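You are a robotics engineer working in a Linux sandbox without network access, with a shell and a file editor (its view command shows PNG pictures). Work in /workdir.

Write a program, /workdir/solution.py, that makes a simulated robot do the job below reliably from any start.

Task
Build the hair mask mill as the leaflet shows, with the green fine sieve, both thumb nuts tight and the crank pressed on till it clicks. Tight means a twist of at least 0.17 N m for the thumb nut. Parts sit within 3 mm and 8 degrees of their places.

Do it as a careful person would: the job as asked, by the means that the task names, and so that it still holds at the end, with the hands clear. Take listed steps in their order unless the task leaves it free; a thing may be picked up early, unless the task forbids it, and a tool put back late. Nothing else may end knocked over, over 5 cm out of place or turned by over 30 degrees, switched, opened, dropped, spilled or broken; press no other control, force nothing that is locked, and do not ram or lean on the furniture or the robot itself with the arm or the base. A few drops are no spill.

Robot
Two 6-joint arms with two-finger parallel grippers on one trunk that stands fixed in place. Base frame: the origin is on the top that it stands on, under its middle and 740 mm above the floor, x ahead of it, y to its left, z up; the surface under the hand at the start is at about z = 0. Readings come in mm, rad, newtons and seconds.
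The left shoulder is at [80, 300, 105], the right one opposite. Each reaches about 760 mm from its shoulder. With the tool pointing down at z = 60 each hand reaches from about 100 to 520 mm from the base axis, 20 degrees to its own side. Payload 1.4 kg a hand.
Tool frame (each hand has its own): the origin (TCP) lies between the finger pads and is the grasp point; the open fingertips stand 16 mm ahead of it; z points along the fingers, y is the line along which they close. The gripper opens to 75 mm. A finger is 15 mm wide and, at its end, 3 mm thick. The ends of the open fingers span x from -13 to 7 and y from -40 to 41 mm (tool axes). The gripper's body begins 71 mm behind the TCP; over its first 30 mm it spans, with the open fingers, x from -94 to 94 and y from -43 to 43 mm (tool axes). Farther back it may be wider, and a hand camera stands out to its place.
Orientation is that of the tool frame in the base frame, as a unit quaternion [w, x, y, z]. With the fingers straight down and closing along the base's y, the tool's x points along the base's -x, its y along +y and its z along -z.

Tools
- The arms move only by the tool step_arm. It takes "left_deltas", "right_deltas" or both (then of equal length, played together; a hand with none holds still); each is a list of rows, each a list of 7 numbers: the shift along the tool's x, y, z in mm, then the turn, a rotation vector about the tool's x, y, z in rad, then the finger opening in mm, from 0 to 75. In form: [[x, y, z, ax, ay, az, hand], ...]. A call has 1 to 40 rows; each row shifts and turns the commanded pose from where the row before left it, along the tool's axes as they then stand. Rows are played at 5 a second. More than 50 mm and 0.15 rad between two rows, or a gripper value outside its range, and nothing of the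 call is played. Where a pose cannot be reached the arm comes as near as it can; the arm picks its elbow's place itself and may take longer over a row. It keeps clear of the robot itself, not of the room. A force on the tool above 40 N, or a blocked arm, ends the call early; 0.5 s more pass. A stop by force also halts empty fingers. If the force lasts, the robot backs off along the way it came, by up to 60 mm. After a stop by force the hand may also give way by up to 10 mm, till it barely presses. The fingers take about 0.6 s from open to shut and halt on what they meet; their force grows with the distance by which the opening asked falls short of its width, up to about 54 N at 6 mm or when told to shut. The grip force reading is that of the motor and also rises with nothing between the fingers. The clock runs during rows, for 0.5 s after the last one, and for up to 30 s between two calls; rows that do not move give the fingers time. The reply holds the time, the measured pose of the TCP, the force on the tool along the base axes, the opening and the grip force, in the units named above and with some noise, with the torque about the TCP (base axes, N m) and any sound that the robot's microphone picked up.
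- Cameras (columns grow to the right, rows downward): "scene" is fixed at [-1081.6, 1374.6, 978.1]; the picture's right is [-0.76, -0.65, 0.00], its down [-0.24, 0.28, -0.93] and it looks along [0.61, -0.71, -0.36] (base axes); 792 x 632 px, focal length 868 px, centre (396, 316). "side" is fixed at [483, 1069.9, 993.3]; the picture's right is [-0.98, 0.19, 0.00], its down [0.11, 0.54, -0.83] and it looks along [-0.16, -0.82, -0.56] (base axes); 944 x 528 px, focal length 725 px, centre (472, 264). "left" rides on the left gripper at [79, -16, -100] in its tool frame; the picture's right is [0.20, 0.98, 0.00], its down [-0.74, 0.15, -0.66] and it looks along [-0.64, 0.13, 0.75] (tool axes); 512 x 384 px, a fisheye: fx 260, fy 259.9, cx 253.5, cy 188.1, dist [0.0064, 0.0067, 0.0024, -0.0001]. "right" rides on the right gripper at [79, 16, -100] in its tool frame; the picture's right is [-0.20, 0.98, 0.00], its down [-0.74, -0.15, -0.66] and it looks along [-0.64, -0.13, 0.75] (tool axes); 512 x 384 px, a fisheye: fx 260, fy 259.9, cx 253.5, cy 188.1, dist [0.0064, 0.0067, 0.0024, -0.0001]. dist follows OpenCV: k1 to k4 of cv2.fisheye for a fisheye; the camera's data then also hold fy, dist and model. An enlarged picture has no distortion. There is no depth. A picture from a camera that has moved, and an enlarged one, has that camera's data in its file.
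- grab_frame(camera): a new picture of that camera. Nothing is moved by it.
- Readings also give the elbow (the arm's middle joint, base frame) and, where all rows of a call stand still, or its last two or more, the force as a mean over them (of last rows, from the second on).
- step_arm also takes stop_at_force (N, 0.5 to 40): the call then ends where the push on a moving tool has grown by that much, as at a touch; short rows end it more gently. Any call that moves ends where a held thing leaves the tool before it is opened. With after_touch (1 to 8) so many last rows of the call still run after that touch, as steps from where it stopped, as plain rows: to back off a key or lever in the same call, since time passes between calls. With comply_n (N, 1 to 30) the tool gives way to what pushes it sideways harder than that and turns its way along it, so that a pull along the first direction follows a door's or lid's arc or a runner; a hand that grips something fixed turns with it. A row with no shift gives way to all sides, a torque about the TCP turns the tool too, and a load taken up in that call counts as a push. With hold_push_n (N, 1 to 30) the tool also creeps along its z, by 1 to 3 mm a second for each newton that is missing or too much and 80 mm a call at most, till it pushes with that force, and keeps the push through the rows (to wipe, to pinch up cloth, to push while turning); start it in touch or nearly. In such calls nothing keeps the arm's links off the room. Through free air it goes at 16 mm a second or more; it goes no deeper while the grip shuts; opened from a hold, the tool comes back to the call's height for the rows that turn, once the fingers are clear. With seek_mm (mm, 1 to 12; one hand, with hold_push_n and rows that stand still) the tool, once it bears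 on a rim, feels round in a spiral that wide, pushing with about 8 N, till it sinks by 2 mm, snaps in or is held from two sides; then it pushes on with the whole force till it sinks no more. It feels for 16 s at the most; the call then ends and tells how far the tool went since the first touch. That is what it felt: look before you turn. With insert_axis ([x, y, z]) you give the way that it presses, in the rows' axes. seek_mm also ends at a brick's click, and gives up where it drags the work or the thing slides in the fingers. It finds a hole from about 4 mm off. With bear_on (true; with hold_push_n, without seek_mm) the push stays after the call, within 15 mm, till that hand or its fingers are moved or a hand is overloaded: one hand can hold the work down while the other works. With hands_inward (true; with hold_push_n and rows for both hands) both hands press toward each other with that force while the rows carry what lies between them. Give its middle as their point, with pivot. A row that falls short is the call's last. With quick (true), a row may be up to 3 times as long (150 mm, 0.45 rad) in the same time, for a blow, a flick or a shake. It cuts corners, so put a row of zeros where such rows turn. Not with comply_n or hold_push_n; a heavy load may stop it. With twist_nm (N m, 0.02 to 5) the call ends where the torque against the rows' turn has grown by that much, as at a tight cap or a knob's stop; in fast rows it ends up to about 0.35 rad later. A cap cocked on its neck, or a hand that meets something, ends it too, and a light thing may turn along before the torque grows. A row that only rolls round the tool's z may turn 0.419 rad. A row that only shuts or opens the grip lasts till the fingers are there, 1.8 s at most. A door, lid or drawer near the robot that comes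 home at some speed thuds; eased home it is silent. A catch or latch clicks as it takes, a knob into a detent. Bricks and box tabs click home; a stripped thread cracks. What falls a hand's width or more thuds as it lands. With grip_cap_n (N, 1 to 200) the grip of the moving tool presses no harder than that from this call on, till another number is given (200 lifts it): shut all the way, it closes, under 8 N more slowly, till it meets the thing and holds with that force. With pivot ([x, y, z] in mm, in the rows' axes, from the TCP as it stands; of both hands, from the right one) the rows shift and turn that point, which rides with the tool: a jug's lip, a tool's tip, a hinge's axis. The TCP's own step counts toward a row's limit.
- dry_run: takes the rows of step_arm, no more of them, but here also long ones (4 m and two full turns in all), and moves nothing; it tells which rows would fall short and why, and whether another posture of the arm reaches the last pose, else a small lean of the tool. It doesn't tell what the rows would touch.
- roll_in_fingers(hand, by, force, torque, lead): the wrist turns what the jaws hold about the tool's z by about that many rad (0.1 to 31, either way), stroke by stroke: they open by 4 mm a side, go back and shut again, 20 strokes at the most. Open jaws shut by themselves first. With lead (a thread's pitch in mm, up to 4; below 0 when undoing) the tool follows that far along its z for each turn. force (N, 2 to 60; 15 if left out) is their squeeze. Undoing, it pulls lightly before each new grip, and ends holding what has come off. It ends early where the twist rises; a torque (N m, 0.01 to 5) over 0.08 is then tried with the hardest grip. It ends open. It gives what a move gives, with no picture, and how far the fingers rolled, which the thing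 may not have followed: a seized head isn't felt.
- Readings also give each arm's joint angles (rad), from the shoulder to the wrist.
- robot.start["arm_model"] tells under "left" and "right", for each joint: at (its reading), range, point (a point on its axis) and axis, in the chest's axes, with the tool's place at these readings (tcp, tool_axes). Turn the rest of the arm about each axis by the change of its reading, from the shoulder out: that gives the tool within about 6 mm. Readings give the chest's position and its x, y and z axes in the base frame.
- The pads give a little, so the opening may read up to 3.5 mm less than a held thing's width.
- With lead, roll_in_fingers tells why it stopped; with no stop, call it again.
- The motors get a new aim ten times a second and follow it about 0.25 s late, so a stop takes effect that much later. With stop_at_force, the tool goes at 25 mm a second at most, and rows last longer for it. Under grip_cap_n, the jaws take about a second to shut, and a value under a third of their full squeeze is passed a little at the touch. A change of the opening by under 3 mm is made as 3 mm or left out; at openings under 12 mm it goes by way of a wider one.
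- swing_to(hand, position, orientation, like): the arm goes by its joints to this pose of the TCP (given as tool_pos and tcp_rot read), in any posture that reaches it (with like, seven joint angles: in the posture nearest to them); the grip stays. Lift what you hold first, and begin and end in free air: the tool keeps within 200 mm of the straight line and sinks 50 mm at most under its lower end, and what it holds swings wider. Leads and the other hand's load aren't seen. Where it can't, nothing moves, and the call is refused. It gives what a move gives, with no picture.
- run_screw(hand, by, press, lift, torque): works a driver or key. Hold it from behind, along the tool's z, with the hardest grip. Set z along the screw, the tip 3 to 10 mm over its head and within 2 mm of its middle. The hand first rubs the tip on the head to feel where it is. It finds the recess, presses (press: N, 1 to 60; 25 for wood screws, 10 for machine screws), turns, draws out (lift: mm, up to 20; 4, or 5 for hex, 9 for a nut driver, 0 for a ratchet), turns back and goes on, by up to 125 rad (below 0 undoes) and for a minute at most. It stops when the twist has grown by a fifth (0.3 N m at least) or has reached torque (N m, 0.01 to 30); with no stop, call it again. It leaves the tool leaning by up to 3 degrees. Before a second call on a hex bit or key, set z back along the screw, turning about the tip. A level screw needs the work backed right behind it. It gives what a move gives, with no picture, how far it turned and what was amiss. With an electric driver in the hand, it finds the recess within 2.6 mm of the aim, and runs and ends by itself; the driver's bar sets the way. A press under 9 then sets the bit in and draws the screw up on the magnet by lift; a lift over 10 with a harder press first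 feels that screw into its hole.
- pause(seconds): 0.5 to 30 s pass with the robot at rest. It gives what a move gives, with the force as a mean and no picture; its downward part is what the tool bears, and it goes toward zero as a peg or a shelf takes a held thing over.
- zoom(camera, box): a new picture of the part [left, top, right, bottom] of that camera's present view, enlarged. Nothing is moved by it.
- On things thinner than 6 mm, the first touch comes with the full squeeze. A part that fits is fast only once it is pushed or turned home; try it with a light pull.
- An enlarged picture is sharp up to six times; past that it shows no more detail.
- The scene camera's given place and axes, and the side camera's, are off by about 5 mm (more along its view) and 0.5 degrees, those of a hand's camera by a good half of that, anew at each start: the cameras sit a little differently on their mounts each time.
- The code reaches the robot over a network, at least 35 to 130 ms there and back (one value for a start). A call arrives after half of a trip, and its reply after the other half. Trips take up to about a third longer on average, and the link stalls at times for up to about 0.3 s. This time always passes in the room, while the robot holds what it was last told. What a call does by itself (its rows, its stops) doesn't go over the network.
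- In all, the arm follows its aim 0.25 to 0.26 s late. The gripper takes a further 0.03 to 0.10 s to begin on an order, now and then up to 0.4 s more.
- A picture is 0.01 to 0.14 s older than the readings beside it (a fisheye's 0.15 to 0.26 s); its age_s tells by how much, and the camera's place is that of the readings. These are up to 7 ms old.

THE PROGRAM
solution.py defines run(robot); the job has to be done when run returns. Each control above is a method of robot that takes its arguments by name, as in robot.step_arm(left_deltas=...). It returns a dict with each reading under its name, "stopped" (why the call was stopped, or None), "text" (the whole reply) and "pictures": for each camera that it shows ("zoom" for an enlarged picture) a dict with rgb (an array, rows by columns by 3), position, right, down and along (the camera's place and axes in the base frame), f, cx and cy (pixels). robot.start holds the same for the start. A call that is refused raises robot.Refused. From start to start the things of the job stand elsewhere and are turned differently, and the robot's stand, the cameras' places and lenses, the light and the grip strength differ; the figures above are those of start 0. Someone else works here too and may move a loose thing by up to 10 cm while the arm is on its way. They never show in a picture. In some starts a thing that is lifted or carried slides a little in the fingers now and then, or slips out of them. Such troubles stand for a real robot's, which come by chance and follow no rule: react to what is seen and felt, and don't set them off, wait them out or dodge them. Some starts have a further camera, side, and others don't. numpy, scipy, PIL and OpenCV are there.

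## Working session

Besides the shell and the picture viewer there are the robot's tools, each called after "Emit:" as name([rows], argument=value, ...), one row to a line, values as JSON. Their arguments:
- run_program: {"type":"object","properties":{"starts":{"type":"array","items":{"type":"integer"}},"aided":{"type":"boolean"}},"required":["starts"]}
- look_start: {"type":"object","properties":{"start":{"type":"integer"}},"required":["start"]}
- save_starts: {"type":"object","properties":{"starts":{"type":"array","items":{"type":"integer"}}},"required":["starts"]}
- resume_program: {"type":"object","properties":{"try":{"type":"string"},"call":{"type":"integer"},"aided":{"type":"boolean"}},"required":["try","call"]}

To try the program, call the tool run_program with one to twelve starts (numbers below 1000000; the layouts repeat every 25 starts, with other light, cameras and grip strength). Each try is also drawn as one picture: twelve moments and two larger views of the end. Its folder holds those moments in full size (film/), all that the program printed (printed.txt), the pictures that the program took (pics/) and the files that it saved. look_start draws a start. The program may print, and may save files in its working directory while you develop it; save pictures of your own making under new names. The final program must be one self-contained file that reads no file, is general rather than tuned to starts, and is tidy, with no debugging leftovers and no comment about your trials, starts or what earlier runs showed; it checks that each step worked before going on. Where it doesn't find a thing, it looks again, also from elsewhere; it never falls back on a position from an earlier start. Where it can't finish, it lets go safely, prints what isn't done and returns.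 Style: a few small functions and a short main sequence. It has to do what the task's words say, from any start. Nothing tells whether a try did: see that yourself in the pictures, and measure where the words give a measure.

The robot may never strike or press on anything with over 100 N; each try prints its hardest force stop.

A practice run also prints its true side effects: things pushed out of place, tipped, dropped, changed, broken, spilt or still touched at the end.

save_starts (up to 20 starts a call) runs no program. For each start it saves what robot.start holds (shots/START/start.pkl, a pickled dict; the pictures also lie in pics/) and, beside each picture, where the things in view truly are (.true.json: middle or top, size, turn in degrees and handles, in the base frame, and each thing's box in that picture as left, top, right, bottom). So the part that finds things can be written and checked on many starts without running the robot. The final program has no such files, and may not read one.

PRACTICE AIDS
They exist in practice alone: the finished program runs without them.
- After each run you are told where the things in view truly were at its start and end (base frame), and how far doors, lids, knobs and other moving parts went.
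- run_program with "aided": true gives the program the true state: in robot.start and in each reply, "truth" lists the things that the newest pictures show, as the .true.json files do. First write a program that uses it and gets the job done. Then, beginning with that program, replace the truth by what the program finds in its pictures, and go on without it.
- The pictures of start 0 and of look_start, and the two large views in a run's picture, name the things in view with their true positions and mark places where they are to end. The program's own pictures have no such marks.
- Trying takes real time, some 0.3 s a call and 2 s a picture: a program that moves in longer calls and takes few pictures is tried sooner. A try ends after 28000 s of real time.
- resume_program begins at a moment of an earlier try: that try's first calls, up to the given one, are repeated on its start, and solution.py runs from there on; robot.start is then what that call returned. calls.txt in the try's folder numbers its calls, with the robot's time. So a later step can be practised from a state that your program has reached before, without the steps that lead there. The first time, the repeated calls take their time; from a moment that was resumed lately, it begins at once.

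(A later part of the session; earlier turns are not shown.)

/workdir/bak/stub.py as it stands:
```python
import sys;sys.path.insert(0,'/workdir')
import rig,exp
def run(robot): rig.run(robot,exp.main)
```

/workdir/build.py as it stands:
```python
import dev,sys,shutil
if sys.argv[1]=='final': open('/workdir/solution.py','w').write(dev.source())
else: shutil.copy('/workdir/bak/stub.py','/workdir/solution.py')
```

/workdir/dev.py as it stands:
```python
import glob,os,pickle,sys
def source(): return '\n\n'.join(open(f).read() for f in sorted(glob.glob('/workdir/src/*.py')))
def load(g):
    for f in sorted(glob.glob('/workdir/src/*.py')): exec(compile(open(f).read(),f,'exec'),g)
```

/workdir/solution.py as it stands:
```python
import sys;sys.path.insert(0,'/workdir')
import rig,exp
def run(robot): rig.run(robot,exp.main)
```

```bash
cd /workdir && cat src/8_skills.py src/9_main.py
```

```text
# ---------------------------------------------------------------- moving and looking

VIEWS = np.array([[-.05, -.24, 1.72, 1.37, .66, .82], [.82, .1, 1.07, 1.3, .45, 1.46], [.71, -.02, 1.78, .41, .46, 1.89],
                  [-.14, -.06, 1.73, 1.24, .58, 1.93], [.42, -.36, 1.98, 1.38, .56, 1.92],
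                  [.16, -.81, 2.09, 1.08, -.49, 1.7], [.38, -.18, 1.92, 1.39, -.81, -1.7]])
FREE, EMPTY = 1e3, 2.5
NUDGED = spread(4, 4, .2, .15, .15, 6)
PITCH, NUT_OPENING = 1., 33
TIGHT = .2, .32  # N m: a nut is tight when the first twist is felt twice, or the second once
DRAG = .12       # N m: the least that the joints' friction adds to a twist
SLID = spread(2.5, 2.5, 2.5, 5, 5, 5)
PROBES = [(0, 0), (0, 0), (1.7, 0), (-1.7, 0), (0, 1.7), (0, -1.7)]


def park(scene, arm):
    if norm(arm.q - PARKED) > .1:
        arm.follow(Space(scene, arm).route(PARKED, arm.opening))


def travel(scene, arm, goal, opening=None):
    """Go through free air to some joint angles, after the other arm has made room."""
    if goal is None:
        raise Trouble(f"the {arm.name} arm cannot reach that far")
    park(scene, scene.arms[arm is scene.arms[0]])
    arm.follow(Space(scene, arm).route(goal, max(arm.opening, opening or 0)), opening)


def admissible(scene, part, hold):
    """Whether the robot would let an arm come down to a hold and stir there without meeting itself."""
    arm, tool = hold.arm, hold.pose @ hold.grip.tool
    park(scene, scene.arms[arm is scene.arms[0]])
    top, q = (arm.reach(shift(z=z) @ tool) for z in (headroom(part, hold.pose, hold.grip), 0))
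    stirs = q + 1.5 * DEG * np.r_[np.eye(6)[:4], -np.eye(6)[:4]]
    return arm.allows([*(np.r_[a[0], PARKED[1:4], a[4:]] for a in (arm.q, q)), top, *stirs], hold.grip.opening)


def choose(scene, part):
    """The best plan for a part that the robot admits, or None."""
    for _ in range(40):
        holds = plan(scene, part)
        barred = [hold for hold in holds or () if not admissible(scene, part, hold)]
        if not barred:
            return holds
        scene.shunned += [(hold.arm, hold.pose @ hold.grip.tool, 10) for hold in barred]


def views(scene):
    return [(arm, view * [-arm.side, 1, 1, 1, -arm.side, -arm.side]) for arm in scene.arms for view in VIEWS]


def survey(scene):
    """Find all parts and map the room."""
    pictures = []
    for arm in scene.arms[::-1]:
        arm.follow([arm.q - .35 * SHOULDER, RAISED])
        scene.meet_fingers(arm.zoom([150, 110, 370, 260]))
    for arm in scene.arms:
        for view in (view for other, view in views(scene) if other is arm):
            arm.follow([view], 0)
            pictures.append(arm.picture())
        arm.follow([PARKED])
    scene.balance(pictures)
    for part in scene.parts:
        scene.find(part, pictures)
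    scene.carve(pictures)


def lookouts(scene, place, count):
    """Roomy viewpoints that show a place on the table well, each from another side."""
    options, chosen = [], []
    for arm in scene.arms:
        space = Space(scene, arm)
        for view, swing, mirror in itertools.product(VIEWS, (-.8, -.4, 0, .4), (1, -1)):
            q = view * [-arm.side, 1, 1, 1, mirror, mirror] + [swing * arm.side, 0, 0, 0, 0, 0]
            camera = arm.camera(scene.belief.x, q)
            X = apply(inv(camera), place)
            if space.crowding(q, 0, 0, 25) < .3:
                remoteness = norm(X) * (1 + 4 * norm(unit(X) - unit(np.array([0, -.3, 1]))) ** 2)
                options.append((remoteness + 100 * (norm(arm.q - PARKED) < .1), unit(camera[:3, 3] - place), arm, q))
    for _ in options[:count]:
        chosen.append(min(options, key=lambda new: new[0] + sum(600 * np.exp(-norm(new[1] - old[1]) ** 2 / .15) for old in chosen)))
    return [option[2:] for option in chosen]


def search(scene, part):
    """Look for a part round where it was, then all over the table. A part that is hard to find is looked at longer."""
    pictures, counts = [], (2, 4, 7, 14, 21)[min(part.searches, 3):]
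    part.searches += 1
    for arm, view in lookouts(scene, part.near, 7) + views(scene):
        travel(scene, arm, view, 0)
        pictures.append(arm.picture())
        if len(pictures) in counts and scene.find(part, pictures):
            return scene.carve(pictures)
    part.fallen = part is not scene.stand
    raise Trouble(f"the {part.kind.name} was not found")


def look(arm, part, *more):
    """A plain picture, and one enlarged round a part and some more points."""
    return [arm.picture(), arm.picture(np.vstack([apply(part.pose(), part.shape.points), *more]))]


def spot(scene, arm, part):
    """Look closely at a part that is to be picked up, and give up if it is not where it was."""
    before, pictures = part.pose(), look(arm, part)
    if part.fallen or len(part.rests) > 1 or not scene.observe(part, pictures, jump=NUDGED):
        scene.find(part, pictures)
    if part.place is None or part.gap(part.pose(), before) > 15:
        raise Trouble(f"the {part.kind.name} is not where it was")


# ---------------------------------------------------------------- handling

def gripping(part, hold, rise=0.):
    """The tool's pose for a hold on a part where it is now, or straight over it."""
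    return shift(z=rise) @ part.twin(part.pose(), hold.pose) @ hold.grip.tool


def grasp(scene, part, hold):
    """Sink the open fingers round a part and shut them."""
    arm, grip = hold.arm, hold.grip
    arm.glide(gripping(part, hold))
    target = gripping(part, hold), [0, 0, FINGERTIP - 4], np.array([1, 1, 1, 25, 25, 25])
    arm.settle(*target, 1.5)
    if arm.miss(*target) > 10:
        raise Trouble(f"something keeps the hand from the {part.kind.name}")
    arm.grip(0, grip_cap_n=part.kind.squeeze)
    if not -4.5 < arm.width - grip.width < 2.5:
        raise Trouble(f"the fingers missed the {part.kind.name}")
    held, arm.sounds = inv(part.pose()) @ gripping(part, hold), []
    part.hand_over(arm, spread(.7, 2, .7, 2, 2, 2))
    scene.belief.insist(lambda x: inv(arm.pose(x)) @ part.pose(x) @ held, part.slots, spread(FREE, .3, FREE, .7, FREE, .7))


def pick(scene, part, hold):
    """Take a part from the table."""
    arm, rise = hold.arm, headroom(part, hold.pose, hold.grip)
    travel(scene, arm, arm.reach(gripping(part, hold, rise)), hold.grip.opening)
    spot(scene, arm, part)
    arm.glide(gripping(part, hold, rise - 5), gripping(part, hold, 6))
    if not scene.observe(part, look(arm, part), jump=NUDGED):
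        raise Trouble(f"the {part.kind.name} is no longer between the fingers")
    grasp(scene, part, hold)
    arm.rise(20)
    watch(scene, part, look(arm, part))
    draw_clear(scene, part)


def draw_clear(scene, part):
    """Draw a held part out sideways if it is under or right beside the mill."""
    mill = np.concatenate([apply(other.pose(), other.shape.points) for other in scene.mounted()])
    above, points = cKDTree(mill[mill[:, 2] > 30, :2]), apply(part.pose(), part.shape.points[::5])[:, :2]
    steps = [length * way for length in (0, 15, 30, 45, 60) for way in COMPASS]
    step = max(steps, key=lambda step: min(above.query(points + step)[0].min(), 18) - .1 * norm(step))
    if step.any():
        part.parent.glide(shift(*step) @ part.parent.pose())


def watch(scene, part, pictures):
    """See how a part sits in the fingers."""
    if part.parent.width < EMPTY:
        raise Trouble(f"the {part.kind.name} has slipped out of the fingers")
    scene.belief.loosen(part.own, spread(.15, .05, .15, .1, .4, .1))
    scene.observe(part, pictures, jump=SLID) or scene.observe(part, pictures, jump=3 * SLID)


def watch_stand(scene, pictures):
    """See where the stand is, by itself and by what is on it."""
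    if not scene.observe_mill(scene.mounted(), pictures):
        scene.find(scene.stand, pictures)
        raise Trouble("the stand is not where it was")


def reconsider(scene):
    """Allow for the parts on the stand having settled a little differently since they were last seen."""
    for part in scene.mounted()[1:]:
        scene.belief.fade(part.own, .7, spread(.8, .8, .4 + .2 * part.kind.proud, .6, .6, 3 if part.kind.folds in (0, 3) else .6))


def carrying(part, pose):
    """The tool's pose that brings a held part to a pose."""
    return pose @ inv(part.pose()) @ part.parent.pose()


def let_go(part, hold, parent, sigmas):
    """Open the fingers and rise clear of the part."""
    arm = hold.arm
    arm.grip(hold.grip.opening)
    part.hand_over(parent, sigmas)
    arm.rise(headroom(part, hold.pose, hold.grip))


def set_down(scene, part, hold):
    """Put a held part on the table."""
    arm = hold.arm
    pose = matching(part, hold.pose, hold)
    travel(scene, arm, arm.reach(carrying(part, shift(z=25) @ pose)))
    watch(scene, part, look(arm, part))
    arm.glide(carrying(part, shift(z=-2) @ pose))
    let_go(part, hold, None, NUDGED)
    part.put(None, shift(*(part.pose() - hold.pose)[:2, 3]) @ hold.rest, ON_TABLE)


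def matching(part, pose, hold):
    """Of the poses that look the same as a pose, the one that has the tool as planned."""
    return part.twin(pose, hold.pose @ hold.grip.tool @ inv(hold.arm.pose()) @ part.pose())


def line_up(scene, part, hold, mouth, guide, tolerance, probe):
    """Bring a held part just over a mouth, so that the shoulder alone can sink it in. Gives that way down."""
    arm, stand = hold.arm, scene.stand
    for attempt in range(6):
        pictures = look(arm, part, apply(over_seat(scene, part, hold, mouth), part.shape.points))
        watch(scene, part, pictures)
        watch_stand(scene, pictures)
        pose = over_seat(scene, part, hold, mouth)
        if guide is not stand:
            axis = guide.pose()
            pose[:2, 3] = apply(axis, [0, 0, pose[2, 3] - axis[2, 3]])[:2]
        q, nose = arm.reach(carrying(part, shift(*probe) @ pose)), (inv(arm.pose()) @ part.pose())[:3, 3]
        if q is None:
            raise Trouble(f"the {part.kind.name} cannot be brought to its seat")
        down = SHOULDER / norm(pose[:2, 3] - arm.frames(scene.belief.x, q)[0, :2, 3])
        goal = arm.pose(None, q - HOVER * down)
        weights = np.array([1, 1, .3, 12, 12, {0: 5, 2: 50}.get(part.kind.folds, 15)])
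        if arm.miss(goal, nose, weights) < tolerance * (1.3 + .15 * attempt):
            break
        if arm.miss(goal, nose, weights) > 3:
            arm.glide(goal)
        arm.settle(goal, nose, weights, tolerance)
    return down


def over_seat(scene, part, hold, rise):
    """A held part's pose at a height over its seat."""
    return matching(part, scene.stand.pose() @ shift(z=rise) @ hold.seat, hold)


def height(scene, part, seat):
    """How far a part is above its seat."""
    return (inv(scene.stand.pose() @ seat) @ part.pose())[2, 3]


def thread(scene, part, hold, mouth, guide, tolerance):
    """Lower a held part through a mouth; where it catches on the rim, lift it and try anew, then a little aside."""
    arm, depth = hold.arm, min(mouth - part.kind.proud + 1, 8)
    for probe in PROBES:
        down = line_up(scene, part, hold, mouth, guide, tolerance, probe)
        goal = arm.q + down * (height(scene, part, hold.seat) - mouth + depth)
        arm.follow([goal], speed=.02, learn=False)
        if (goal - arm.q) @ SHOULDER > .3 * DEG:
            arm.nudge((goal - arm.q) * SHOULDER)
        pictures = look(arm, part)
        watch(scene, part, pictures)
        watch_stand(scene, pictures)
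        if height(scene, part, hold.seat) < mouth - 2.5:
            return
        arm.follow([arm.q - down * (HOVER + 2)], learn=False)
    raise Trouble(f"the {part.kind.name} does not go on")


def fit_on(scene, part, hold):
    """Bring a held part over the stand and in through its mouths."""
    arm, entry = hold.arm, max(part.kind.mouths[0][0], 125 - hold.seat[2, 3]) + 15
    travel(scene, arm, arm.reach(carrying(part, over_seat(scene, part, hold, entry))))
    reconsider(scene)
    pictures = look(arm, part, apply(scene.stand.pose(), box((-POST_X, POST_X), [0], [STUD_TOP])))
    watch(scene, part, pictures)
    watch_stand(scene, pictures)
    for mouth, name, tolerance in part.kind.mouths:
        arm.glide(carrying(part, over_seat(scene, part, hold, mouth + HOVER + 2)))
        thread(scene, part, hold, mouth, next(other for other in scene.parts if other.kind.name == name), tolerance)


def lower_home(scene, part, hold):
    """Lower a part that is on its guide the rest of the way, and let it go."""
    arm = hold.arm

    def left():
        return height(scene, part, hold.seat) - part.kind.proud

    if left() > 1:
        pose = over_seat(scene, part, hold, 0)
        pose[:3, 3] = part.pose()[:3, 3] - [0, 0, left() + 1]
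        arm.glide(carrying(part, pose), speed=.03, learn=False)
    if part.kind.snaps:
        return press_home(scene, part, hold)
    if left() > 4:
        arm.press(6)
    if left() > 4:
        raise Trouble(f"the {part.kind.name} does not go down")
    let_go(part, hold, scene.stand, NUDGED)
    if not seated(scene, arm, part, hold.seat):
        raise Trouble(f"the {part.kind.name} does not sit on its seat")


def press_home(scene, part, hold):
    """Press a held part on, harder and harder, until it clicks, and let it go."""
    for force in (7, 13, 18, 23, 28, 32):
        hold.arm.press(force)
        if any("snap" in sound or "click" in sound for sound in hold.arm.sounds):
            let_go(part, hold, scene.stand, NUDGED)
            if not seated(scene, hold.arm, part, hold.seat):
                print(f"The {part.kind.name} has clicked, but was not seen to sit straight.")
            return
    hold.arm.relax()
    raise Trouble(f"the {part.kind.name} does not click")


def seated(scene, arm, part, seat):
    """Look whether a part sits on its seat, or as far above it as it goes by itself."""
    proud = part.kind.proud
    place = part.twin(shift(z=proud) @ seat, inv(scene.stand.pose()) @ part.pose())
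    part.put(scene.stand, place, spread(1.1, 1.1, .3 + .2 * proud, .6, .6, 3))
    scene.belief.loosen(scene.stand.own, spread(.7, .7, 0, 0, 0, .5))
    pictures = look(arm, part)
    scene.observe_mill([other for other in scene.mounted() if other is not part], pictures)
    seen = scene.observe(part, pictures, jump=SLID, doubt=.12, least=part.kind.faintest)
    off = untwist(inv(part.twin(scene.stand.pose() @ place, part.pose())) @ part.pose())
    return seen and off[2] < 2 and norm(off[3:]) < (7 + proud) * DEG


def stroke(arm, path, firm):
    """Turn a nut along a path; with a firm grip, feel its twist as it goes. Tells whether it is tight."""
    drag = max(-arm.torque, DRAG)
    arm.grip(0, grip_cap_n=48 if firm else 22)
    if abs(arm.width - THUMB_NUT.grips[0].width) > 2:
        raise Trouble("the fingers missed the thumb nut")
    felt, leg = 0, 2 if firm else len(path)
    for k in range(1, len(path), leg):
        arm.follow(path[k:k + leg], ease=.05 if firm else .1, learn=False)
        felt += firm * np.searchsorted(TIGHT, arm.torque - drag)
        if felt > 1:
            break
    arm.grip(NUT_OPENING)
    return felt > 1


def tighten(scene, nut, seat, hold, headings):
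    """Run a nut down its stud, stroke by stroke, until it sits on the bar and resists a firm twist."""
    arm, drop = hold.arm, PITCH * np.ptp(headings) / (2 * np.pi)

    def tool(heading, rise=0.):
        return shift(*nut.pose()[:3, 3]) @ shift(z=rise) @ turn("z", heading) @ hold.grip.tool

    def measure():
        scene.belief.loosen(nut.own, spread(.05, .05, .2, .1, .1, 0))
        watch_stand(scene, look(arm, nut))
        return height(scene, nut, seat)

    travel(scene, arm, arm.reach(tool(headings[0], 26)), NUT_OPENING)
    left = min(measure(), nut.kind.proud)
    arm.glide(tool(headings[0], 20), tool(headings[0]))
    for count in range(int(2 * nut.kind.proud / drop)):
        seen = measure()
        arm.settle(tool(headings[0]), [0, 0, FINGERTIP - 4], np.array([1, 1, .7, 10, 10, 2]), 1.5)
        path = [arm.reading(tool(a, z - .3)) for a, z in zip(headings, np.linspace(0, -drop, len(headings)))]
        if stroke(arm, path, left - count * drop < drop + .3 and seen < drop + 1.3):
            return
        nut.place = shift(z=-np.clip(seen, 0, drop)) @ nut.place
        arm.follow([arm.reading(tool(a)) for a in headings[::-1]], ease=.04)
    raise Trouble("the thumb nut does not get tight")
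# ---------------------------------------------------------------- the job

def retry(step, *arguments):
    """Carry out a step, up to three times."""
    for left in (2, 1, 0):
        try:
            return step(*arguments)
        except Trouble as trouble:
            if not left:
                raise
            print(f"Trying again: {trouble}.")


def recover(scene, part, first, second):
    """After a mishap, get the part back to where it was picked, or note that it is lost, and free the hand."""
    arm = first.arm
    if part.parent is scene.stand:
        with contextlib.suppress(Trouble):
            grasp(scene, part, second)
    if part.parent is arm:
        arm.grip(0)
    if part.parent is arm and arm.width > EMPTY:
        arm.rise(45)
        return set_down(scene, part, first)
    if part.parent is not None:
        part.near, part.fallen, part.parent, part.place = arm.pose()[:3, 3] * [1, 1, 0], True, None, None
    with contextlib.suppress(Trouble):
        arm.grip(first.grip.opening)
        arm.rise(45)


def move(scene, part, first, second):
    """Pick a part and put it on a seat or on the table. Tells whether it sits on a seat."""
    hold = first
    try:
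        pick(scene, part, first)
        hold = second
        if second.seat is None:
            set_down(scene, part, second)
        else:
            fit_on(scene, part, second)
            lower_home(scene, part, second)
        return second.seat is not None
    except Trouble as trouble:
        print(f"Trying again: {trouble}.")
        if hold.arm.width > EMPTY or part.parent is None:
            scene.shunned.append((hold.arm, hold.pose @ hold.grip.tool, 8))
        retry(recover, scene, part, first, second)
        return False


def mount(scene, part):
    """Bring a part to a seat on the stand, if need be by way of other places on the table. Gives the seat."""
    for _ in range(12):
        for thing in (scene.stand, part):
            if thing.place is None:
                retry(search, scene, thing)
            thing.near = thing.pose()[:3, 3]
        holds = choose(scene, part)
        if holds is None:
            part.place = None
        elif move(scene, part, *holds):
            return holds[1].seat
    raise Trouble(f"the {part.kind.name} could not be fitted")


def fasten(scene, nut, seat):
    """Tighten a nut; after a mishap the hand comes off it again."""
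    if scene.stand.place is None:
        search(scene, scene.stand)
    hold, headings = longest_stroke(scene, nut)
    try:
        tighten(scene, nut, seat, hold, headings)
    finally:
        hold.arm.grip(NUT_OPENING)
        hold.arm.rise(26)


def withdraw(scene, arm):
    """Put down what a hand still holds, and park it."""
    for part in scene.known():
        if part.parent is arm:
            with contextlib.suppress(Trouble):
                arm.glide(shift(z=-apply(part.pose(), part.shape.points)[:, 2].min()) @ arm.pose(), stop_at_force=15)
            arm.grip(arm.width + 15)
            part.hand_over(None, NUDGED)
            arm.rise(60)
    park(scene, arm)


def run(robot):
    scene = Scene(robot)
    todo = scene.parts[1:]
    try:
        retry(survey, scene)
        while todo:
            seat = mount(scene, todo[0])
            if todo[0].kind is THUMB_NUT:
                retry(fasten, scene, todo[0], seat)
            todo.pop(0)
    except (Trouble, robot.Refused) as trouble:
        print(f"Stopped: {trouble}.")
    for arm in scene.arms:
        with contextlib.suppress(Trouble):
            retry(withdraw, scene, arm)
    print(f"Not done: {', '.join(part.kind.name for part in todo)}." if todo else "The mill is built.")
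```

```bash
cd /workdir && ./r build.py final && wc -l solution.py && head -20 solution.py && grep -n "open(\|pickle\|truth" solution.py
```

```text
1758 solution.py
"""Build the hair mask mill with two soft arms, guided by the hand cameras.

Lengths are in mm and angles in rad. A pose is a 4 x 4 matrix.
"""
import contextlib
import copy
import functools
import itertools
from dataclasses import dataclass, replace

import cv2
import numpy as np
from scipy.linalg import block_diag
from scipy.ndimage import binary_erosion, distance_transform_edt, label, map_coordinates
from scipy.spatial import ConvexHull, cKDTree
from scipy.spatial.transform import Rotation

DEG = np.pi / 180
norm = np.linalg.norm
```

Emit:
run_program(starts=[500,502,504,506,507,508,510,511,513,518,520,523], aided=false)

```text
start 500: the program ran to its end; ended at 1181 s after 816 calls; force stops 0; side effects: none; picture: runs/050_start500/film.png
truly, at the start (base frame, mm): catch cup middle [164.0, -223.0, 29.0], turned 136.0 degrees; mill hopper middle [317.0, -454.0, 23.0], turned 9.0 degrees; fine sieve middle [154.0, -471.0, 13.0], turned 179.0 degrees; mill paddle middle [310.0, -587.0, 36.0], turned -100.0 degrees; bridge bar middle [432.0, -259.0, 5.0], turned -106.0 degrees; thumb nut middle [375.0, 29.0, 7.0], turned -166.0 degrees; thumb nut middle [242.0, -226.0, 7.0], turned -104.0 degrees; crank middle [446.0, -52.0, 10.0], turned 73.0 degrees; green comb row middle [411.0, 269.0, 21.0], turned -90.0 degrees; blue comb row middle [411.0, 233.0, 21.0], turned -90.0 degrees; red comb row middle [411.0, 197.0, 21.0], turned -90.0 degrees; mill stand middle [331.0, -202.0, 70.0], turned -90.0 degrees; brush frame middle [423.0, 403.0, 4.0], turned 2.0 degrees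; brush back middle [291.0, 212.0, 16.0], turned -90.0 degrees; yellow comb row middle [411.0, 161.0, 21.0], turned -90.0 degrees; coarse sieve middle [266.0, -352.0, 13.0], turned -90.0 degrees
truly, at the end (base frame, mm): catch cup middle [329.0, -203.0, 43.0], turned -156.0 degrees; mill hopper middle [328.0, -203.0, 97.0], turned -92.0 degrees; fine sieve middle [329.0, -203.0, 90.0], turned -91.0 degrees; mill paddle middle [325.0, -203.0, 116.0], turned -90.0 degrees; bridge bar middle [329.0, -203.0, 125.0], turned 89.0 degrees; spacer ring middle [329.0, -203.0, 134.0], turned 119.0 degrees; thumb nut middle [327.0, -262.0, 137.0], turned 113.0 degrees; thumb nut middle [331.0, -142.0, 137.0], turned -103.0 degrees; crank middle [328.0, -221.0, 159.0], turned -92.0 degrees; brush back middle [291.0, 212.0, 16.0], turned -90.0 degrees; brush cushion middle [283.0, 403.0, 6.0], turned -5.0 degrees; coarse sieve middle [266.0, -352.0, 13.0], turned -90.0 degrees; green comb row middle [411.0, 269.0, 21.0], turned -90.0 degrees; blue comb row middle [411.0, 233.0, 21.0], turned -90.0 degrees; mill stand middle [329.0, -202.0, 70.0], turned -92.0 degrees; red comb row middle [411.0, 197.0, 21.0], turned -90.0 degrees
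Trying again: the crank is not where it was.
The mill is built.

start 502: the program ran to its end; ended at 1198 s after 752 calls; force stops 0; side effects: none; picture: runs/050_start502/film.png
truly, at the start (base frame, mm): catch cup middle [449.0, -147.0, 29.0], turned -85.0 degrees; mill hopper middle [406.0, -269.0, 23.0], turned -22.0 degrees; fine sieve middle [357.0, -136.0, 13.0], turned -85.0 degrees; mill paddle middle [234.0, -408.0, 36.0], turned -171.0 degrees; bridge bar middle [424.0, 11.0, 5.0], turned -81.0 degrees; spacer ring middle [193.0, -229.0, 5.0], turned -34.0 degrees; thumb nut middle [174.0, 75.0, 7.0], turned -69.0 degrees; thumb nut middle [434.0, 183.0, 7.0], turned -122.0 degrees; crank middle [192.0, 5.0, 10.0], turned -124.0 degrees; thumb screw middle [396.0, 298.0, 16.0], turned -90.0 degrees; yellow comb row middle [411.0, 361.0, 21.0], turned -90.0 degrees; red comb row middle [411.0, 397.0, 21.0], turned -90.0 degrees; blue comb row middle [411.0, 433.0, 21.0], turned -90.0 degrees; brush back middle [291.0, 412.0, 16.0], turned -90.0 degrees; green comb row middle [411.0, 469.0, 21.0], turned -90.0 degrees; coarse sieve middle [266.0, -152.0, 13.0], turned -90.0 degrees
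truly, at the end (base frame, mm): catch cup middle [330.0, -1.0, 43.0], turned -4.0 degrees; mill hopper middle [331.0, -3.0, 97.0], turned 90.0 degrees; fine sieve middle [332.0, -3.0, 90.0], turned -55.0 degrees; mill paddle middle [328.0, -2.0, 116.0], turned -89.0 degrees; bridge bar middle [332.0, -3.0, 125.0], turned -90.0 degrees; spacer ring middle [332.0, -3.0, 134.0], turned 90.0 degrees; thumb nut middle [331.0, -62.0, 137.0], turned -126.0 degrees; thumb nut middle [331.0, 58.0, 137.0], turned -174.0 degrees; crank middle [332.0, -20.0, 159.0], turned -90.0 degrees; brush back middle [291.0, 412.0, 16.0], turned -90.0 degrees; thumb screw middle [396.0, 298.0, 16.0], turned -90.0 degrees; yellow comb row middle [411.0, 361.0, 21.0], turned -90.0 degrees; red comb row middle [411.0, 397.0, 21.0], turned -90.0 degrees; coarse sieve middle [266.0, -152.0, 13.0], turned -90.0 degrees; blue comb row middle [411.0, 433.0, 21.0], turned -90.0 degrees; green comb row middle [411.0, 469.0, 21.0], turned -90.0 degrees
The mill is built.

start 504: the program ran to its end; ended at 1170 s after 764 calls; force stops 0; side effects: none; picture: runs/050_start504/film.png
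truly, at the start (base frame, mm): catch cup middle [137.0, -25.0, 29.0], turned 90.0 degrees; mill hopper middle [200.0, -249.0, 23.0], turned 175.0 degrees; fine sieve middle [481.0, -329.0, 13.0], turned -45.0 degrees; mill paddle middle [307.0, -424.0, 36.0], turned -5.0 degrees; bridge bar middle [375.0, -185.0, 5.0], turned 92.0 degrees; spacer ring middle [310.0, -225.0, 5.0], turned -51.0 degrees; thumb nut middle [354.0, 158.0, 7.0], turned -100.0 degrees; thumb nut middle [225.0, 125.0, 7.0], turned -52.0 degrees; crank middle [468.0, -36.0, 10.0], turned 173.0 degrees; thumb screw middle [396.0, 298.0, 16.0], turned -90.0 degrees; yellow comb row middle [411.0, 361.0, 21.0], turned -90.0 degrees; red comb row middle [411.0, 397.0, 21.0], turned -90.0 degrees; blue comb row middle [411.0, 433.0, 21.0], turned -90.0 degrees; brush back middle [291.0, 412.0, 16.0], turned -90.0 degrees; green comb row middle [411.0, 469.0, 21.0], turned -90.0 degrees; coarse sieve middle [266.0, -152.0, 13.0], turned -90.0 degrees
truly, at the end (base frame, mm): catch cup middle [331.0, -3.0, 43.0], turned 96.0 degrees; mill hopper middle [332.0, -2.0, 97.0], turned -90.0 degrees; fine sieve middle [332.0, -2.0, 90.0], turned -35.0 degrees; mill paddle middle [334.0, 1.0, 116.0], turned 148.0 degrees; bridge bar middle [332.0, -1.0, 125.0], turned 90.0 degrees; spacer ring middle [332.0, -1.0, 134.0], turned -66.0 degrees; thumb nut middle [332.0, 58.0, 137.0], turned -161.0 degrees; thumb nut middle [331.0, -62.0, 137.0], turned -119.0 degrees; crank middle [332.0, -19.0, 159.0], turned -90.0 degrees; brush back middle [291.0, 412.0, 16.0], turned -90.0 degrees; thumb screw middle [396.0, 298.0, 16.0], turned -90.0 degrees; coarse sieve middle [266.0, -152.0, 13.0], turned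 -90.0 degrees; yellow comb row middle [411.0, 361.0, 21.0], turned -90.0 degrees; red comb row middle [411.0, 397.0, 21.0], turned -90.0 degrees; blue comb row middle [411.0, 433.0, 21.0], turned -90.0 degrees; green comb row middle [411.0, 469.0, 21.0], turned -90.0 degrees
The mill is built.

start 506: the program ran to its end; ended at 1306 s after 896 calls; force stops 0; side effects: none; picture: runs/050_start506/film.png
truly, at the start (base frame, mm): catch cup middle [381.0, -147.0, 29.0], turned 62.0 degrees; mill hopper middle [292.0, -316.0, 23.0], turned 92.0 degrees; fine sieve middle [186.0, -104.0, 13.0], turned 4.0 degrees; mill paddle middle [160.0, -349.0, 36.0], turned -105.0 degrees; bridge bar middle [449.0, 91.0, 5.0], turned -54.0 degrees; spacer ring middle [422.0, -34.0, 5.0], turned -8.0 degrees; thumb nut middle [256.0, 112.0, 7.0], turned -151.0 degrees; thumb nut middle [320.0, 201.0, 7.0], turned -166.0 degrees; crank middle [139.0, 47.0, 10.0], turned -74.0 degrees; thumb screw middle [396.0, 298.0, 16.0], turned -90.0 degrees; yellow comb row middle [411.0, 361.0, 21.0], turned -90.0 degrees; red comb row middle [411.0, 397.0, 21.0], turned -90.0 degrees; blue comb row middle [411.0, 433.0, 21.0], turned -90.0 degrees; brush back middle [291.0, 412.0, 16.0], turned -90.0 degrees; green comb row middle [411.0, 469.0, 21.0], turned -90.0 degrees; coarse sieve middle [266.0, -152.0, 13.0], turned -90.0 degrees
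truly, at the end (base frame, mm): catch cup middle [330.0, -3.0, 43.0], turned 105.0 degrees; mill hopper middle [330.0, -1.0, 97.0], turned -90.0 degrees; fine sieve middle [331.0, -2.0, 90.0], turned 27.0 degrees; mill paddle middle [332.0, -5.0, 116.0], turned 28.0 degrees; bridge bar middle [331.0, -3.0, 125.0], turned -91.0 degrees; spacer ring middle [330.0, -3.0, 134.0], turned -85.0 degrees; thumb nut middle [331.0, 58.0, 137.0], turned -175.0 degrees; thumb nut middle [331.0, -62.0, 137.0], turned 141.0 degrees; crank middle [331.0, -20.0, 159.0], turned -91.0 degrees; brush back middle [291.0, 412.0, 16.0], turned -90.0 degrees; coarse sieve middle [266.0, -152.0, 13.0], turned -90.0 degrees; thumb screw middle [396.0, 298.0, 16.0], turned -90.0 degrees; yellow comb row middle [411.0, 361.0, 21.0], turned -90.0 degrees; red comb row middle [411.0, 397.0, 21.0], turned -90.0 degrees; blue comb row middle [411.0, 433.0, 21.0], turned -90.0 degrees; green comb row middle [411.0, 469.0, 21.0], turned -90.0 degrees
Trying again: the crank is not where it was.
The mill is built.

start 507: the program ran to its end; ended at 1322 s after 893 calls; force stops 0; side effects: none; picture: runs/050_start507/film.png
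truly, at the start (base frame, mm): catch cup middle [157.0, 3.0, 29.0], turned -150.0 degrees; mill hopper middle [461.0, -352.0, 23.0], turned -83.0 degrees; fine sieve middle [227.0, -303.0, 13.0], turned -98.0 degrees; mill paddle middle [349.0, -429.0, 36.0], turned -53.0 degrees; bridge bar middle [453.0, 62.0, 5.0], turned -132.0 degrees; spacer ring middle [281.0, -371.0, 5.0], turned -90.0 degrees; thumb nut middle [355.0, 133.0, 7.0], turned -7.0 degrees; thumb nut middle [427.0, 216.0, 7.0], turned 64.0 degrees; crank middle [449.0, -78.0, 10.0], turned -91.0 degrees; thumb screw middle [396.0, 298.0, 16.0], turned -90.0 degrees; yellow comb row middle [411.0, 361.0, 21.0], turned -90.0 degrees; red comb row middle [411.0, 397.0, 21.0], turned -90.0 degrees; blue comb row middle [411.0, 433.0, 21.0], turned -90.0 degrees; brush back middle [291.0, 412.0, 16.0], turned -90.0 degrees; green comb row middle [411.0, 469.0, 21.0], turned -90.0 degrees; coarse sieve middle [266.0, -152.0, 13.0], turned -90.0 degrees
truly, at the end (base frame, mm): catch cup middle [331.0, -2.0, 43.0], turned -158.0 degrees; mill hopper middle [331.0, -3.0, 97.0], turned 90.0 degrees; fine sieve middle [332.0, -2.0, 90.0], turned -7.0 degrees; mill paddle middle [333.0, -5.0, 116.0], turned 31.0 degrees; bridge bar middle [331.0, -3.0, 125.0], turned -90.0 degrees; spacer ring middle [331.0, -2.0, 134.0], turned -58.0 degrees; thumb nut middle [331.0, 58.0, 137.0], turned 31.0 degrees; thumb nut middle [331.0, -62.0, 137.0], turned -41.0 degrees; crank middle [331.0, -20.0, 159.0], turned -90.0 degrees; brush back middle [291.0, 412.0, 16.0], turned -90.0 degrees; thumb screw middle [396.0, 298.0, 16.0], turned -90.0 degrees; coarse sieve middle [266.0, -152.0, 13.0], turned -90.0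 degrees; yellow comb row middle [411.0, 361.0, 21.0], turned -90.0 degrees; red comb row middle [411.0, 397.0, 21.0], turned -90.0 degrees; blue comb row middle [411.0, 433.0, 21.0], turned -90.0 degrees; green comb row middle [411.0, 469.0, 21.0], turned -90.0 degrees
Trying again: the thumb nut is not where it was.
The mill is built.

start 508: the program ran to its end; ended at 1276 s after 856 calls; force stops 0; side effects: none; picture: runs/050_start508/film.png
truly, at the start (base frame, mm): catch cup middle [483.0, -397.0, 29.0], turned 73.0 degrees; mill hopper middle [406.0, -207.0, 23.0], turned -71.0 degrees; fine sieve middle [326.0, -430.0, 13.0], turned -76.0 degrees; mill paddle middle [179.0, -416.0, 36.0], turned 25.0 degrees; bridge bar middle [191.0, 23.0, 5.0], turned -104.0 degrees; spacer ring middle [182.0, -272.0, 5.0], turned -152.0 degrees; thumb nut middle [480.0, 90.0, 7.0], turned -139.0 degrees; thumb nut middle [462.0, -69.0, 7.0], turned 150.0 degrees; crank middle [471.0, 171.0, 10.0], turned 137.0 degrees; thumb screw middle [396.0, 298.0, 16.0], turned -90.0 degrees; yellow comb row middle [411.0, 361.0, 21.0], turned -90.0 degrees; red comb row middle [411.0, 397.0, 21.0], turned -90.0 degrees; blue comb row middle [411.0, 433.0, 21.0], turned -90.0 degrees; brush back middle [291.0, 412.0, 16.0], turned -90.0 degrees; green comb row middle [411.0, 469.0, 21.0], turned -90.0 degrees; coarse sieve middle [266.0, -152.0, 13.0], turned -90.0 degrees
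truly, at the end (base frame, mm): catch cup middle [331.0, -3.0, 43.0], turned 143.0 degrees; mill hopper middle [332.0, -2.0, 97.0], turned -90.0 degrees; fine sieve middle [332.0, -1.0, 90.0], turned 19.0 degrees; mill paddle middle [333.0, 1.0, 116.0], turned 150.0 degrees; bridge bar middle [331.0, -1.0, 125.0], turned -90.0 degrees; spacer ring middle [332.0, -1.0, 134.0], turned 24.0 degrees; thumb nut middle [331.0, 58.0, 137.0], turned -41.0 degrees; thumb nut middle [331.0, -62.0, 137.0], turned 108.0 degrees; crank middle [331.0, -19.0, 159.0], turned -91.0 degrees; brush back middle [291.0, 412.0, 16.0], turned -90.0 degrees; thumb screw middle [396.0, 298.0, 16.0], turned -90.0 degrees; coarse sieve middle [266.0, -152.0, 13.0], turned -90.0 degrees; yellow comb row middle [411.0, 361.0, 21.0], turned -90.0 degrees; red comb row middle [411.0, 397.0, 21.0], turned -90.0 degrees; blue comb row middle [411.0, 433.0, 21.0], turned -90.0 degrees; green comb row middle [411.0, 469.0, 21.0], turned -90.0 degrees
The mill is built.

start 510: the program ran to its end; ended at 1195 s after 799 calls; force stops 0; side effects: none; picture: runs/050_start510/film.png
truly, at the start (base frame, mm): catch cup middle [478.0, -407.0, 29.0], turned -52.0 degrees; mill hopper middle [350.0, -268.0, 23.0], turned -19.0 degrees; fine sieve middle [204.0, 63.0, 13.0], turned 107.0 degrees; mill paddle middle [491.0, -222.0, 36.0], turned 84.0 degrees; bridge bar middle [460.0, -84.0, 5.0], turned -61.0 degrees; spacer ring middle [172.0, -241.0, 5.0], turned 121.0 degrees; thumb nut middle [404.0, 153.0, 7.0], turned 63.0 degrees; thumb nut middle [226.0, 189.0, 7.0], turned 146.0 degrees; crank middle [477.0, 86.0, 10.0], turned 108.0 degrees; thumb screw middle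 [396.0, 298.0, 16.0], turned -90.0 degrees; yellow comb row middle [411.0, 361.0, 21.0], turned -90.0 degrees; red comb row middle [411.0, 397.0, 21.0], turned -90.0 degrees; blue comb row middle [411.0, 433.0, 21.0], turned -90.0 degrees; brush back middle [291.0, 412.0, 16.0], turned -90.0 degrees; green comb row middle [411.0, 469.0, 21.0], turned -90.0 degrees; coarse sieve middle [266.0, -152.0, 13.0], turned -90.0 degrees
truly, at the end (base frame, mm): catch cup middle [329.0, -1.0, 43.0], turned 88.0 degrees; mill hopper middle [329.0, -1.0, 97.0], turned 88.0 degrees; fine sieve middle [330.0, -2.0, 90.0], turned 76.0 degrees; mill paddle middle [332.0, 0.0, 116.0], turned 148.0 degrees; bridge bar middle [330.0, -3.0, 125.0], turned -92.0 degrees; spacer ring middle [330.0, -2.0, 134.0], turned -86.0 degrees; thumb nut middle [328.0, -62.0, 137.0], turned -29.0 degrees; thumb nut middle [332.0, 58.0, 137.0], turned 76.0 degrees; crank middle [329.0, -20.0, 159.0], turned -92.0 degrees; brush back middle [291.0, 412.0, 16.0], turned -90.0 degrees; thumb screw middle [396.0, 298.0, 16.0], turned -90.0 degrees; coarse sieve middle [266.0, -152.0, 13.0], turned -90.0 degrees; yellow comb row middle [411.0, 361.0, 21.0], turned -90.0 degrees; red comb row middle [411.0, 397.0, 21.0], turned -90.0 degrees; blue comb row middle [411.0, 433.0, 21.0], turned -90.0 degrees; green comb row middle [411.0, 469.0, 21.0], turned -90.0 degrees
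The mill is built.

start 511: the program ran to its end; ended at 1161 s after 790 calls; force stops 0; side effects: none; picture: runs/050_start511/film.png
truly, at the start (base frame, mm): catch cup middle [425.0, -405.0, 29.0], turned -35.0 degrees; mill hopper middle [205.0, -86.0, 23.0], turned 88.0 degrees; fine sieve middle [302.0, 90.0, 13.0], turned 179.0 degrees; mill paddle middle [199.0, -392.0, 36.0], turned -10.0 degrees; bridge bar middle [435.0, -44.0, 5.0], turned 98.0 degrees; spacer ring middle [410.0, -277.0, 5.0], turned 99.0 degrees; thumb nut middle [355.0, -266.0, 7.0], turned 165.0 degrees; thumb nut middle [390.0, 123.0, 7.0], turned 164.0 degrees; crank middle [545.0, 79.0, 10.0], turned -119.0 degrees; red comb row middle [411.0, 297.0, 21.0], turned -90.0 degrees; yellow comb row middle [411.0, 261.0, 21.0], turned -90.0 degrees; blue comb row middle [411.0, 333.0, 21.0], turned -90.0 degrees; green comb row middle [411.0, 369.0, 21.0], turned -90.0 degrees; thumb screw middle [396.0, 198.0, 16.0], turned -90.0 degrees; brush back middle [291.0, 312.0, 16.0], turned -90.0 degrees; coarse sieve middle [266.0, -252.0, 13.0], turned -90.0 degrees
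truly, at the end (base frame, mm): catch cup middle [330.0, -102.0, 43.0], turned 62.0 degrees; mill hopper middle [331.0, -103.0, 97.0], turned 90.0 degrees; fine sieve middle [332.0, -103.0, 90.0], turned 144.0 degrees; mill paddle middle [333.0, -106.0, 116.0], turned 30.0 degrees; bridge bar middle [332.0, -103.0, 125.0], turned 90.0 degrees; spacer ring middle [333.0, -103.0, 134.0], turned 92.0 degrees; thumb nut middle [331.0, -162.0, 137.0], turned 130.0 degrees; thumb nut middle [331.0, -42.0, 137.0], turned 75.0 degrees; crank middle [332.0, -120.0, 159.0], turned -90.0 degrees; coarse sieve middle [266.0, -252.0, 13.0], turned -90.0 degrees; brush back middle [291.0, 312.0, 16.0], turned -90.0 degrees; thumb screw middle [396.0, 198.0, 16.0], turned -90.0 degrees; red comb row middle [411.0, 297.0, 21.0], turned -90.0 degrees; blue comb row middle [411.0, 333.0, 21.0], turned -90.0 degrees; yellow comb row middle [411.0, 261.0, 21.0], turned -90.0 degrees; green comb row middle [411.0, 369.0, 21.0], turned -90.0 degrees
The mill is built.

start 513: the program ran to its end; ended at 1128 s after 748 calls; force stops 0; side effects: none; picture: runs/050_start513/film.png
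truly, at the start (base frame, mm): catch cup middle [428.0, -329.0, 29.0], turned -8.0 degrees; mill hopper middle [304.0, -209.0, 23.0], turned -6.0 degrees; fine sieve middle [328.0, -80.0, 13.0], turned -168.0 degrees; mill paddle middle [160.0, -258.0, 36.0], turned -106.0 degrees; bridge bar middle [417.0, 80.0, 5.0], turned 100.0 degrees; spacer ring middle [75.0, -44.0, 5.0], turned -44.0 degrees; thumb nut middle [49.0, 106.0, 7.0], turned 140.0 degrees; thumb nut middle [446.0, 274.0, 7.0], turned 147.0 degrees; crank middle [184.0, 46.0, 10.0], turned -100.0 degrees; thumb screw middle [346.0, 348.0, 16.0], turned -90.0 degrees; yellow comb row middle [361.0, 411.0, 21.0], turned -90.0 degrees; red comb row middle [361.0, 447.0, 21.0], turned -90.0 degrees; blue comb row middle [361.0, 483.0, 21.0], turned -90.0 degrees; green comb row middle [361.0, 519.0, 21.0], turned -90.0 degrees; brush back middle [241.0, 462.0, 16.0], turned -90.0 degrees; leaflet middle [583.0, -72.0, 133.0], turned -90.0 degrees
truly, at the end (base frame, mm): catch cup middle [281.0, 49.0, 43.0], turned 74.0 degrees; mill hopper middle [282.0, 49.0, 97.0], turned 90.0 degrees; fine sieve middle [282.0, 49.0, 90.0], turned -102.0 degrees; mill paddle middle [283.0, 46.0, 116.0], turned 29.0 degrees; bridge bar middle [282.0, 48.0, 125.0], turned 90.0 degrees; spacer ring middle [282.0, 49.0, 134.0], turned 167.0 degrees; thumb nut middle [281.0, -12.0, 137.0], turned 77.0 degrees; thumb nut middle [281.0, 108.0, 137.0], turned 126.0 degrees; crank middle [282.0, 32.0, 159.0], turned -90.0 degrees; thumb screw middle [346.0, 348.0, 16.0], turned -90.0 degrees; yellow comb row middle [361.0, 411.0, 21.0], turned -90.0 degrees; brush back middle [241.0, 462.0, 16.0], turned -90.0 degrees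; red comb row middle [361.0, 447.0, 21.0], turned -90.0 degrees; coarse sieve middle [216.0, -102.0, 13.0], turned -90.0 degrees; blue comb row middle [361.0, 483.0, 21.0], turned -90.0 degrees; mill stand middle [281.0, 48.0, 70.0], turned -90.0 degrees
The mill is built.

start 518: the program ran to its end; ended at 1507 s after 983 calls; force stops 0; side effects: none; picture: runs/050_start518/film.png
truly, at the start (base frame, mm): catch cup middle [393.0, -245.0, 29.0], turned 171.0 degrees; mill hopper middle [408.0, -379.0, 23.0], turned -39.0 degrees; fine sieve middle [446.0, -3.0, 13.0], turned -50.0 degrees; mill paddle middle [146.0, -354.0, 36.0], turned 158.0 degrees; bridge bar middle [179.0, 66.0, 5.0], turned 158.0 degrees; spacer ring middle [191.0, -496.0, 5.0], turned -67.0 degrees; thumb nut middle [374.0, 86.0, 7.0], turned -72.0 degrees; thumb nut middle [426.0, -151.0, 7.0], turned 85.0 degrees; crank middle [192.0, -90.0, 10.0], turned -71.0 degrees; red comb row middle [411.0, 297.0, 21.0], turned -90.0 degrees; yellow comb row middle [411.0, 261.0, 21.0], turned -90.0 degrees; blue comb row middle [411.0, 333.0, 21.0], turned -90.0 degrees; green comb row middle [411.0, 369.0, 21.0], turned -90.0 degrees; thumb screw middle [396.0, 198.0, 16.0], turned -90.0 degrees; brush back middle [291.0, 312.0, 16.0], turned -90.0 degrees; coarse sieve middle [266.0, -252.0, 13.0], turned -90.0 degrees
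truly, at the end (base frame, mm): catch cup middle [330.0, -102.0, 43.0], turned -115.0 degrees; mill hopper middle [331.0, -102.0, 97.0], turned 90.0 degrees; fine sieve middle [332.0, -101.0, 90.0], turned -80.0 degrees; mill paddle middle [329.0, -101.0, 116.0], turned -90.0 degrees; bridge bar middle [332.0, -102.0, 125.0], turned 90.0 degrees; spacer ring middle [332.0, -101.0, 134.0], turned 9.0 degrees; thumb nut middle [331.0, -162.0, 137.0], turned -136.0 degrees; thumb nut middle [331.0, -42.0, 137.0], turned -37.0 degrees; crank middle [333.0, -119.0, 159.0], turned -90.0 degrees; brush back middle [291.0, 312.0, 16.0], turned -90.0 degrees; coarse sieve middle [266.0, -252.0, 13.0], turned -90.0 degrees; red comb row middle [411.0, 297.0, 21.0], turned -90.0 degrees; thumb screw middle [396.0, 198.0, 16.0], turned -90.0 degrees; blue comb row middle [411.0, 333.0, 21.0], turned -90.0 degrees; yellow comb row middle [411.0, 261.0, 21.0], turned -90.0 degrees; green comb row middle [411.0, 369.0, 21.0], turned -90.0 degrees
Trying again: the stand is not where it was.
Trying again: the stand is not where it was.
Trying again: the bridge bar does not go down.
Trying again: the right arm was stopped: stopped in row 6 (right hand): the held thing left the tool; the commanded pose is now the measured one.
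The mill is built.

start 520: the program ran to its end; ended at 1207 s after 827 calls; force stops 0; side effects: none; picture: runs/050_start520/film.png
truly, at the start (base frame, mm): catch cup middle [366.0, -259.0, 29.0], turned -154.0 degrees; mill hopper middle [382.0, -490.0, 23.0], turned 142.0 degrees; fine sieve middle [178.0, -70.0, 13.0], turned 114.0 degrees; mill paddle middle [96.0, -443.0, 36.0], turned -26.0 degrees; bridge bar middle [462.0, 13.0, 5.0], turned 5.0 degrees; spacer ring middle [177.0, -327.0, 5.0], turned 89.0 degrees; thumb nut middle [142.0, 2.0, 7.0], turned -81.0 degrees; thumb nut middle [130.0, -153.0, 7.0], turned 90.0 degrees; crank middle [317.0, 111.0, 10.0], turned 33.0 degrees; red comb row middle [411.0, 297.0, 21.0], turned -90.0 degrees; yellow comb row middle [411.0, 261.0, 21.0], turned -90.0 degrees; blue comb row middle [411.0, 333.0, 21.0], turned -90.0 degrees; green comb row middle [411.0, 369.0, 21.0], turned -90.0 degrees; thumb screw middle [396.0, 198.0, 16.0], turned -90.0 degrees; brush back middle [291.0, 312.0, 16.0], turned -90.0 degrees; coarse sieve middle [266.0, -252.0, 13.0], turned -90.0 degrees
truly, at the end (base frame, mm): catch cup middle [331.0, -102.0, 43.0], turned -87.0 degrees; mill hopper middle [331.0, -103.0, 97.0], turned -90.0 degrees; fine sieve middle [332.0, -103.0, 90.0], turned 74.0 degrees; mill paddle middle [334.0, -101.0, 116.0], turned 148.0 degrees; bridge bar middle [332.0, -103.0, 125.0], turned -90.0 degrees; spacer ring middle [332.0, -103.0, 134.0], turned 31.0 degrees; thumb nut middle [331.0, -162.0, 137.0], turned -141.0 degrees; thumb nut middle [331.0, -42.0, 137.0], turned 119.0 degrees; crank middle [332.0, -121.0, 159.0], turned -90.0 degrees; brush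 back middle [291.0, 312.0, 16.0], turned -90.0 degrees; coarse sieve middle [266.0, -252.0, 13.0], turned -90.0 degrees; red comb row middle [411.0, 297.0, 21.0], turned -90.0 degrees; thumb screw middle [396.0, 198.0, 16.0], turned -90.0 degrees; blue comb row middle [411.0, 333.0, 21.0], turned -90.0 degrees; yellow comb row middle [411.0, 261.0, 21.0], turned -90.0 degrees; green comb row middle [411.0, 369.0, 21.0], turned -90.0 degrees
The mill is built.

start 523: the program ran to its end; ended at 1948 s after 1391 calls; force stops 0; side effects: none; picture: runs/050_start523/film.png
truly, at the start (base frame, mm): catch cup middle [384.0, -105.0, 29.0], turned -46.0 degrees; mill hopper middle [381.0, -298.0, 23.0], turned 177.0 degrees; fine sieve middle [171.0, -37.0, 13.0], turned 169.0 degrees; mill paddle middle [279.0, -187.0, 36.0], turned -94.0 degrees; bridge bar middle [467.0, 48.0, 5.0], turned -60.0 degrees; spacer ring middle [144.0, -122.0, 5.0], turned -86.0 degrees; thumb nut middle [239.0, 66.0, 7.0], turned 114.0 degrees; thumb nut middle [168.0, 174.0, 7.0], turned -7.0 degrees; crank middle [474.0, 212.0, 10.0], turned 89.0 degrees; thumb screw middle [396.0, 348.0, 16.0], turned -90.0 degrees; yellow comb row middle [411.0, 411.0, 21.0], turned -90.0 degrees; red comb row middle [411.0, 447.0, 21.0], turned -90.0 degrees; blue comb row middle [411.0, 483.0, 21.0], turned -90.0 degrees; brush back middle [291.0, 462.0, 16.0], turned -90.0 degrees; green comb row middle [411.0, 519.0, 21.0], turned -90.0 degrees; coarse sieve middle [266.0, -102.0, 13.0], turned -90.0 degrees
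truly, at the end (base frame, mm): catch cup middle [330.0, 48.0, 43.0], turned -4.0 degrees; mill hopper middle [331.0, 48.0, 97.0], turned -90.0 degrees; fine sieve middle [332.0, 48.0, 90.0], turned -165.0 degrees; mill paddle middle [329.0, 48.0, 116.0], turned -91.0 degrees; bridge bar middle [332.0, 47.0, 125.0], turned -90.0 degrees; spacer ring middle [332.0, 48.0, 134.0], turned 2.0 degrees; thumb nut middle [331.0, -12.0, 137.0], turned 106.0 degrees; thumb nut middle [331.0, 108.0, 137.0], turned -71.0 degrees; crank middle [332.0, 31.0, 159.0], turned -90.0 degrees; thumb screw middle [396.0, 348.0, 16.0], turned -90.0 degrees; brush back middle [291.0, 462.0, 16.0], turned -90.0 degrees; yellow comb row middle [411.0, 411.0, 21.0], turned -90.0 degrees; coarse sieve middle [266.0, -102.0, 13.0], turned -90.0 degrees; red comb row middle [411.0, 447.0, 21.0], turned -90.0 degrees; blue comb row middle [411.0, 483.0, 21.0], turned -90.0 degrees; mill stand middle [331.0, 48.0, 70.0], turned -90.0 degrees
Trying again: the thumb nut does not go on.
Trying again: the thumb nut does not go on.
The mill is built.
```

```bash
cd /workdir && cp solution.py bak/sol_b.py && ls runs/050_start518 && cat tq.py && ./r tq.py 050 2>&1 | tail -40; cat sm.py
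```

```text
calls.txt
film
film.png
pics
printed.txt
solution.py
import sys,glob,re
for d in sorted(sum((glob.glob('runs/'+a+'*') for a in sys.argv[1:]),[])):
    L=open(d+'/log.txt').read().split('\n');out=[]
    for i,l in enumerate(L):
        if ' FASTEN ' in l:
            j=next((k for k in range(i+1,len(L)) if ' MOUNT ' in L[k] or ' FASTEN ' in L[k]),len(L))
            ys=[(float(x.group(1)),float(x.group(2))) for s in L[i:j] for x in [re.search(r'true \[.*, ([\d.]+)\] y(-?[\d.]+)',s)] if x]
            tot=sum((b[1]-a[1]+90)%360-90-360*((b[1]-a[1]+90)%360-90>30) for a,b in zip(ys,ys[1:]))
            T=[float(re.search(r'T \[.*, (-?[\d.]+)\]',s).group(1)) for s in L[i:j] if 'RES' in s][-5:]
            out.append(f"y0 {ys[0][1]:5.0f} last {ys[-1][1]:5.0f} tot {tot:6.0f} firm {[s.split()[-1] for s in L[i:j] if 'STROKE True' in s]} T {T}")
    print(d[-3:],*out,sep='\n   ')
Traceback (most recent call last):
  File "/workdir/tq.py", line 3, in <module>
    L=open(d+'/log.txt').read().split('\n');out=[]
      ~~~~^^^^^^^^^^^^^^
FileNotFoundError: [Errno 2] No such file or directory: 'runs/050_start500/log.txt'
import sys,glob,re
for d in sorted(sum((glob.glob('runs/'+a+'*') for a in sys.argv[1:]),[])):
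    L=open(d+'/log.txt').read().split('\n');M=[(int(l.split()[0]),l) for l in L if ' MOUNT ' in l];last=int([l for l in L if l.strip()][-1].split()[0])
    print('==',d,' '.join(f"{l.split('MOUNT ')[1].split(' t=')[0].split()[-1]}:{b-a}" for (a,l),b in zip(M,[n for n,_ in M[1:]]+[last])),'| plans',sum(' plan ' in l for l in L),'setdowns',sum('SET_DOWN' in l for l in L))
    for l in L:
        if ('>>' in l and 'is built' not in l) or ('!!' in l and 'dry_run' not in l and 'snap' not in l and 'torque grew' not in l) or 'END' in l or 'SEATED False' in l: print('   ',l[:230])
```

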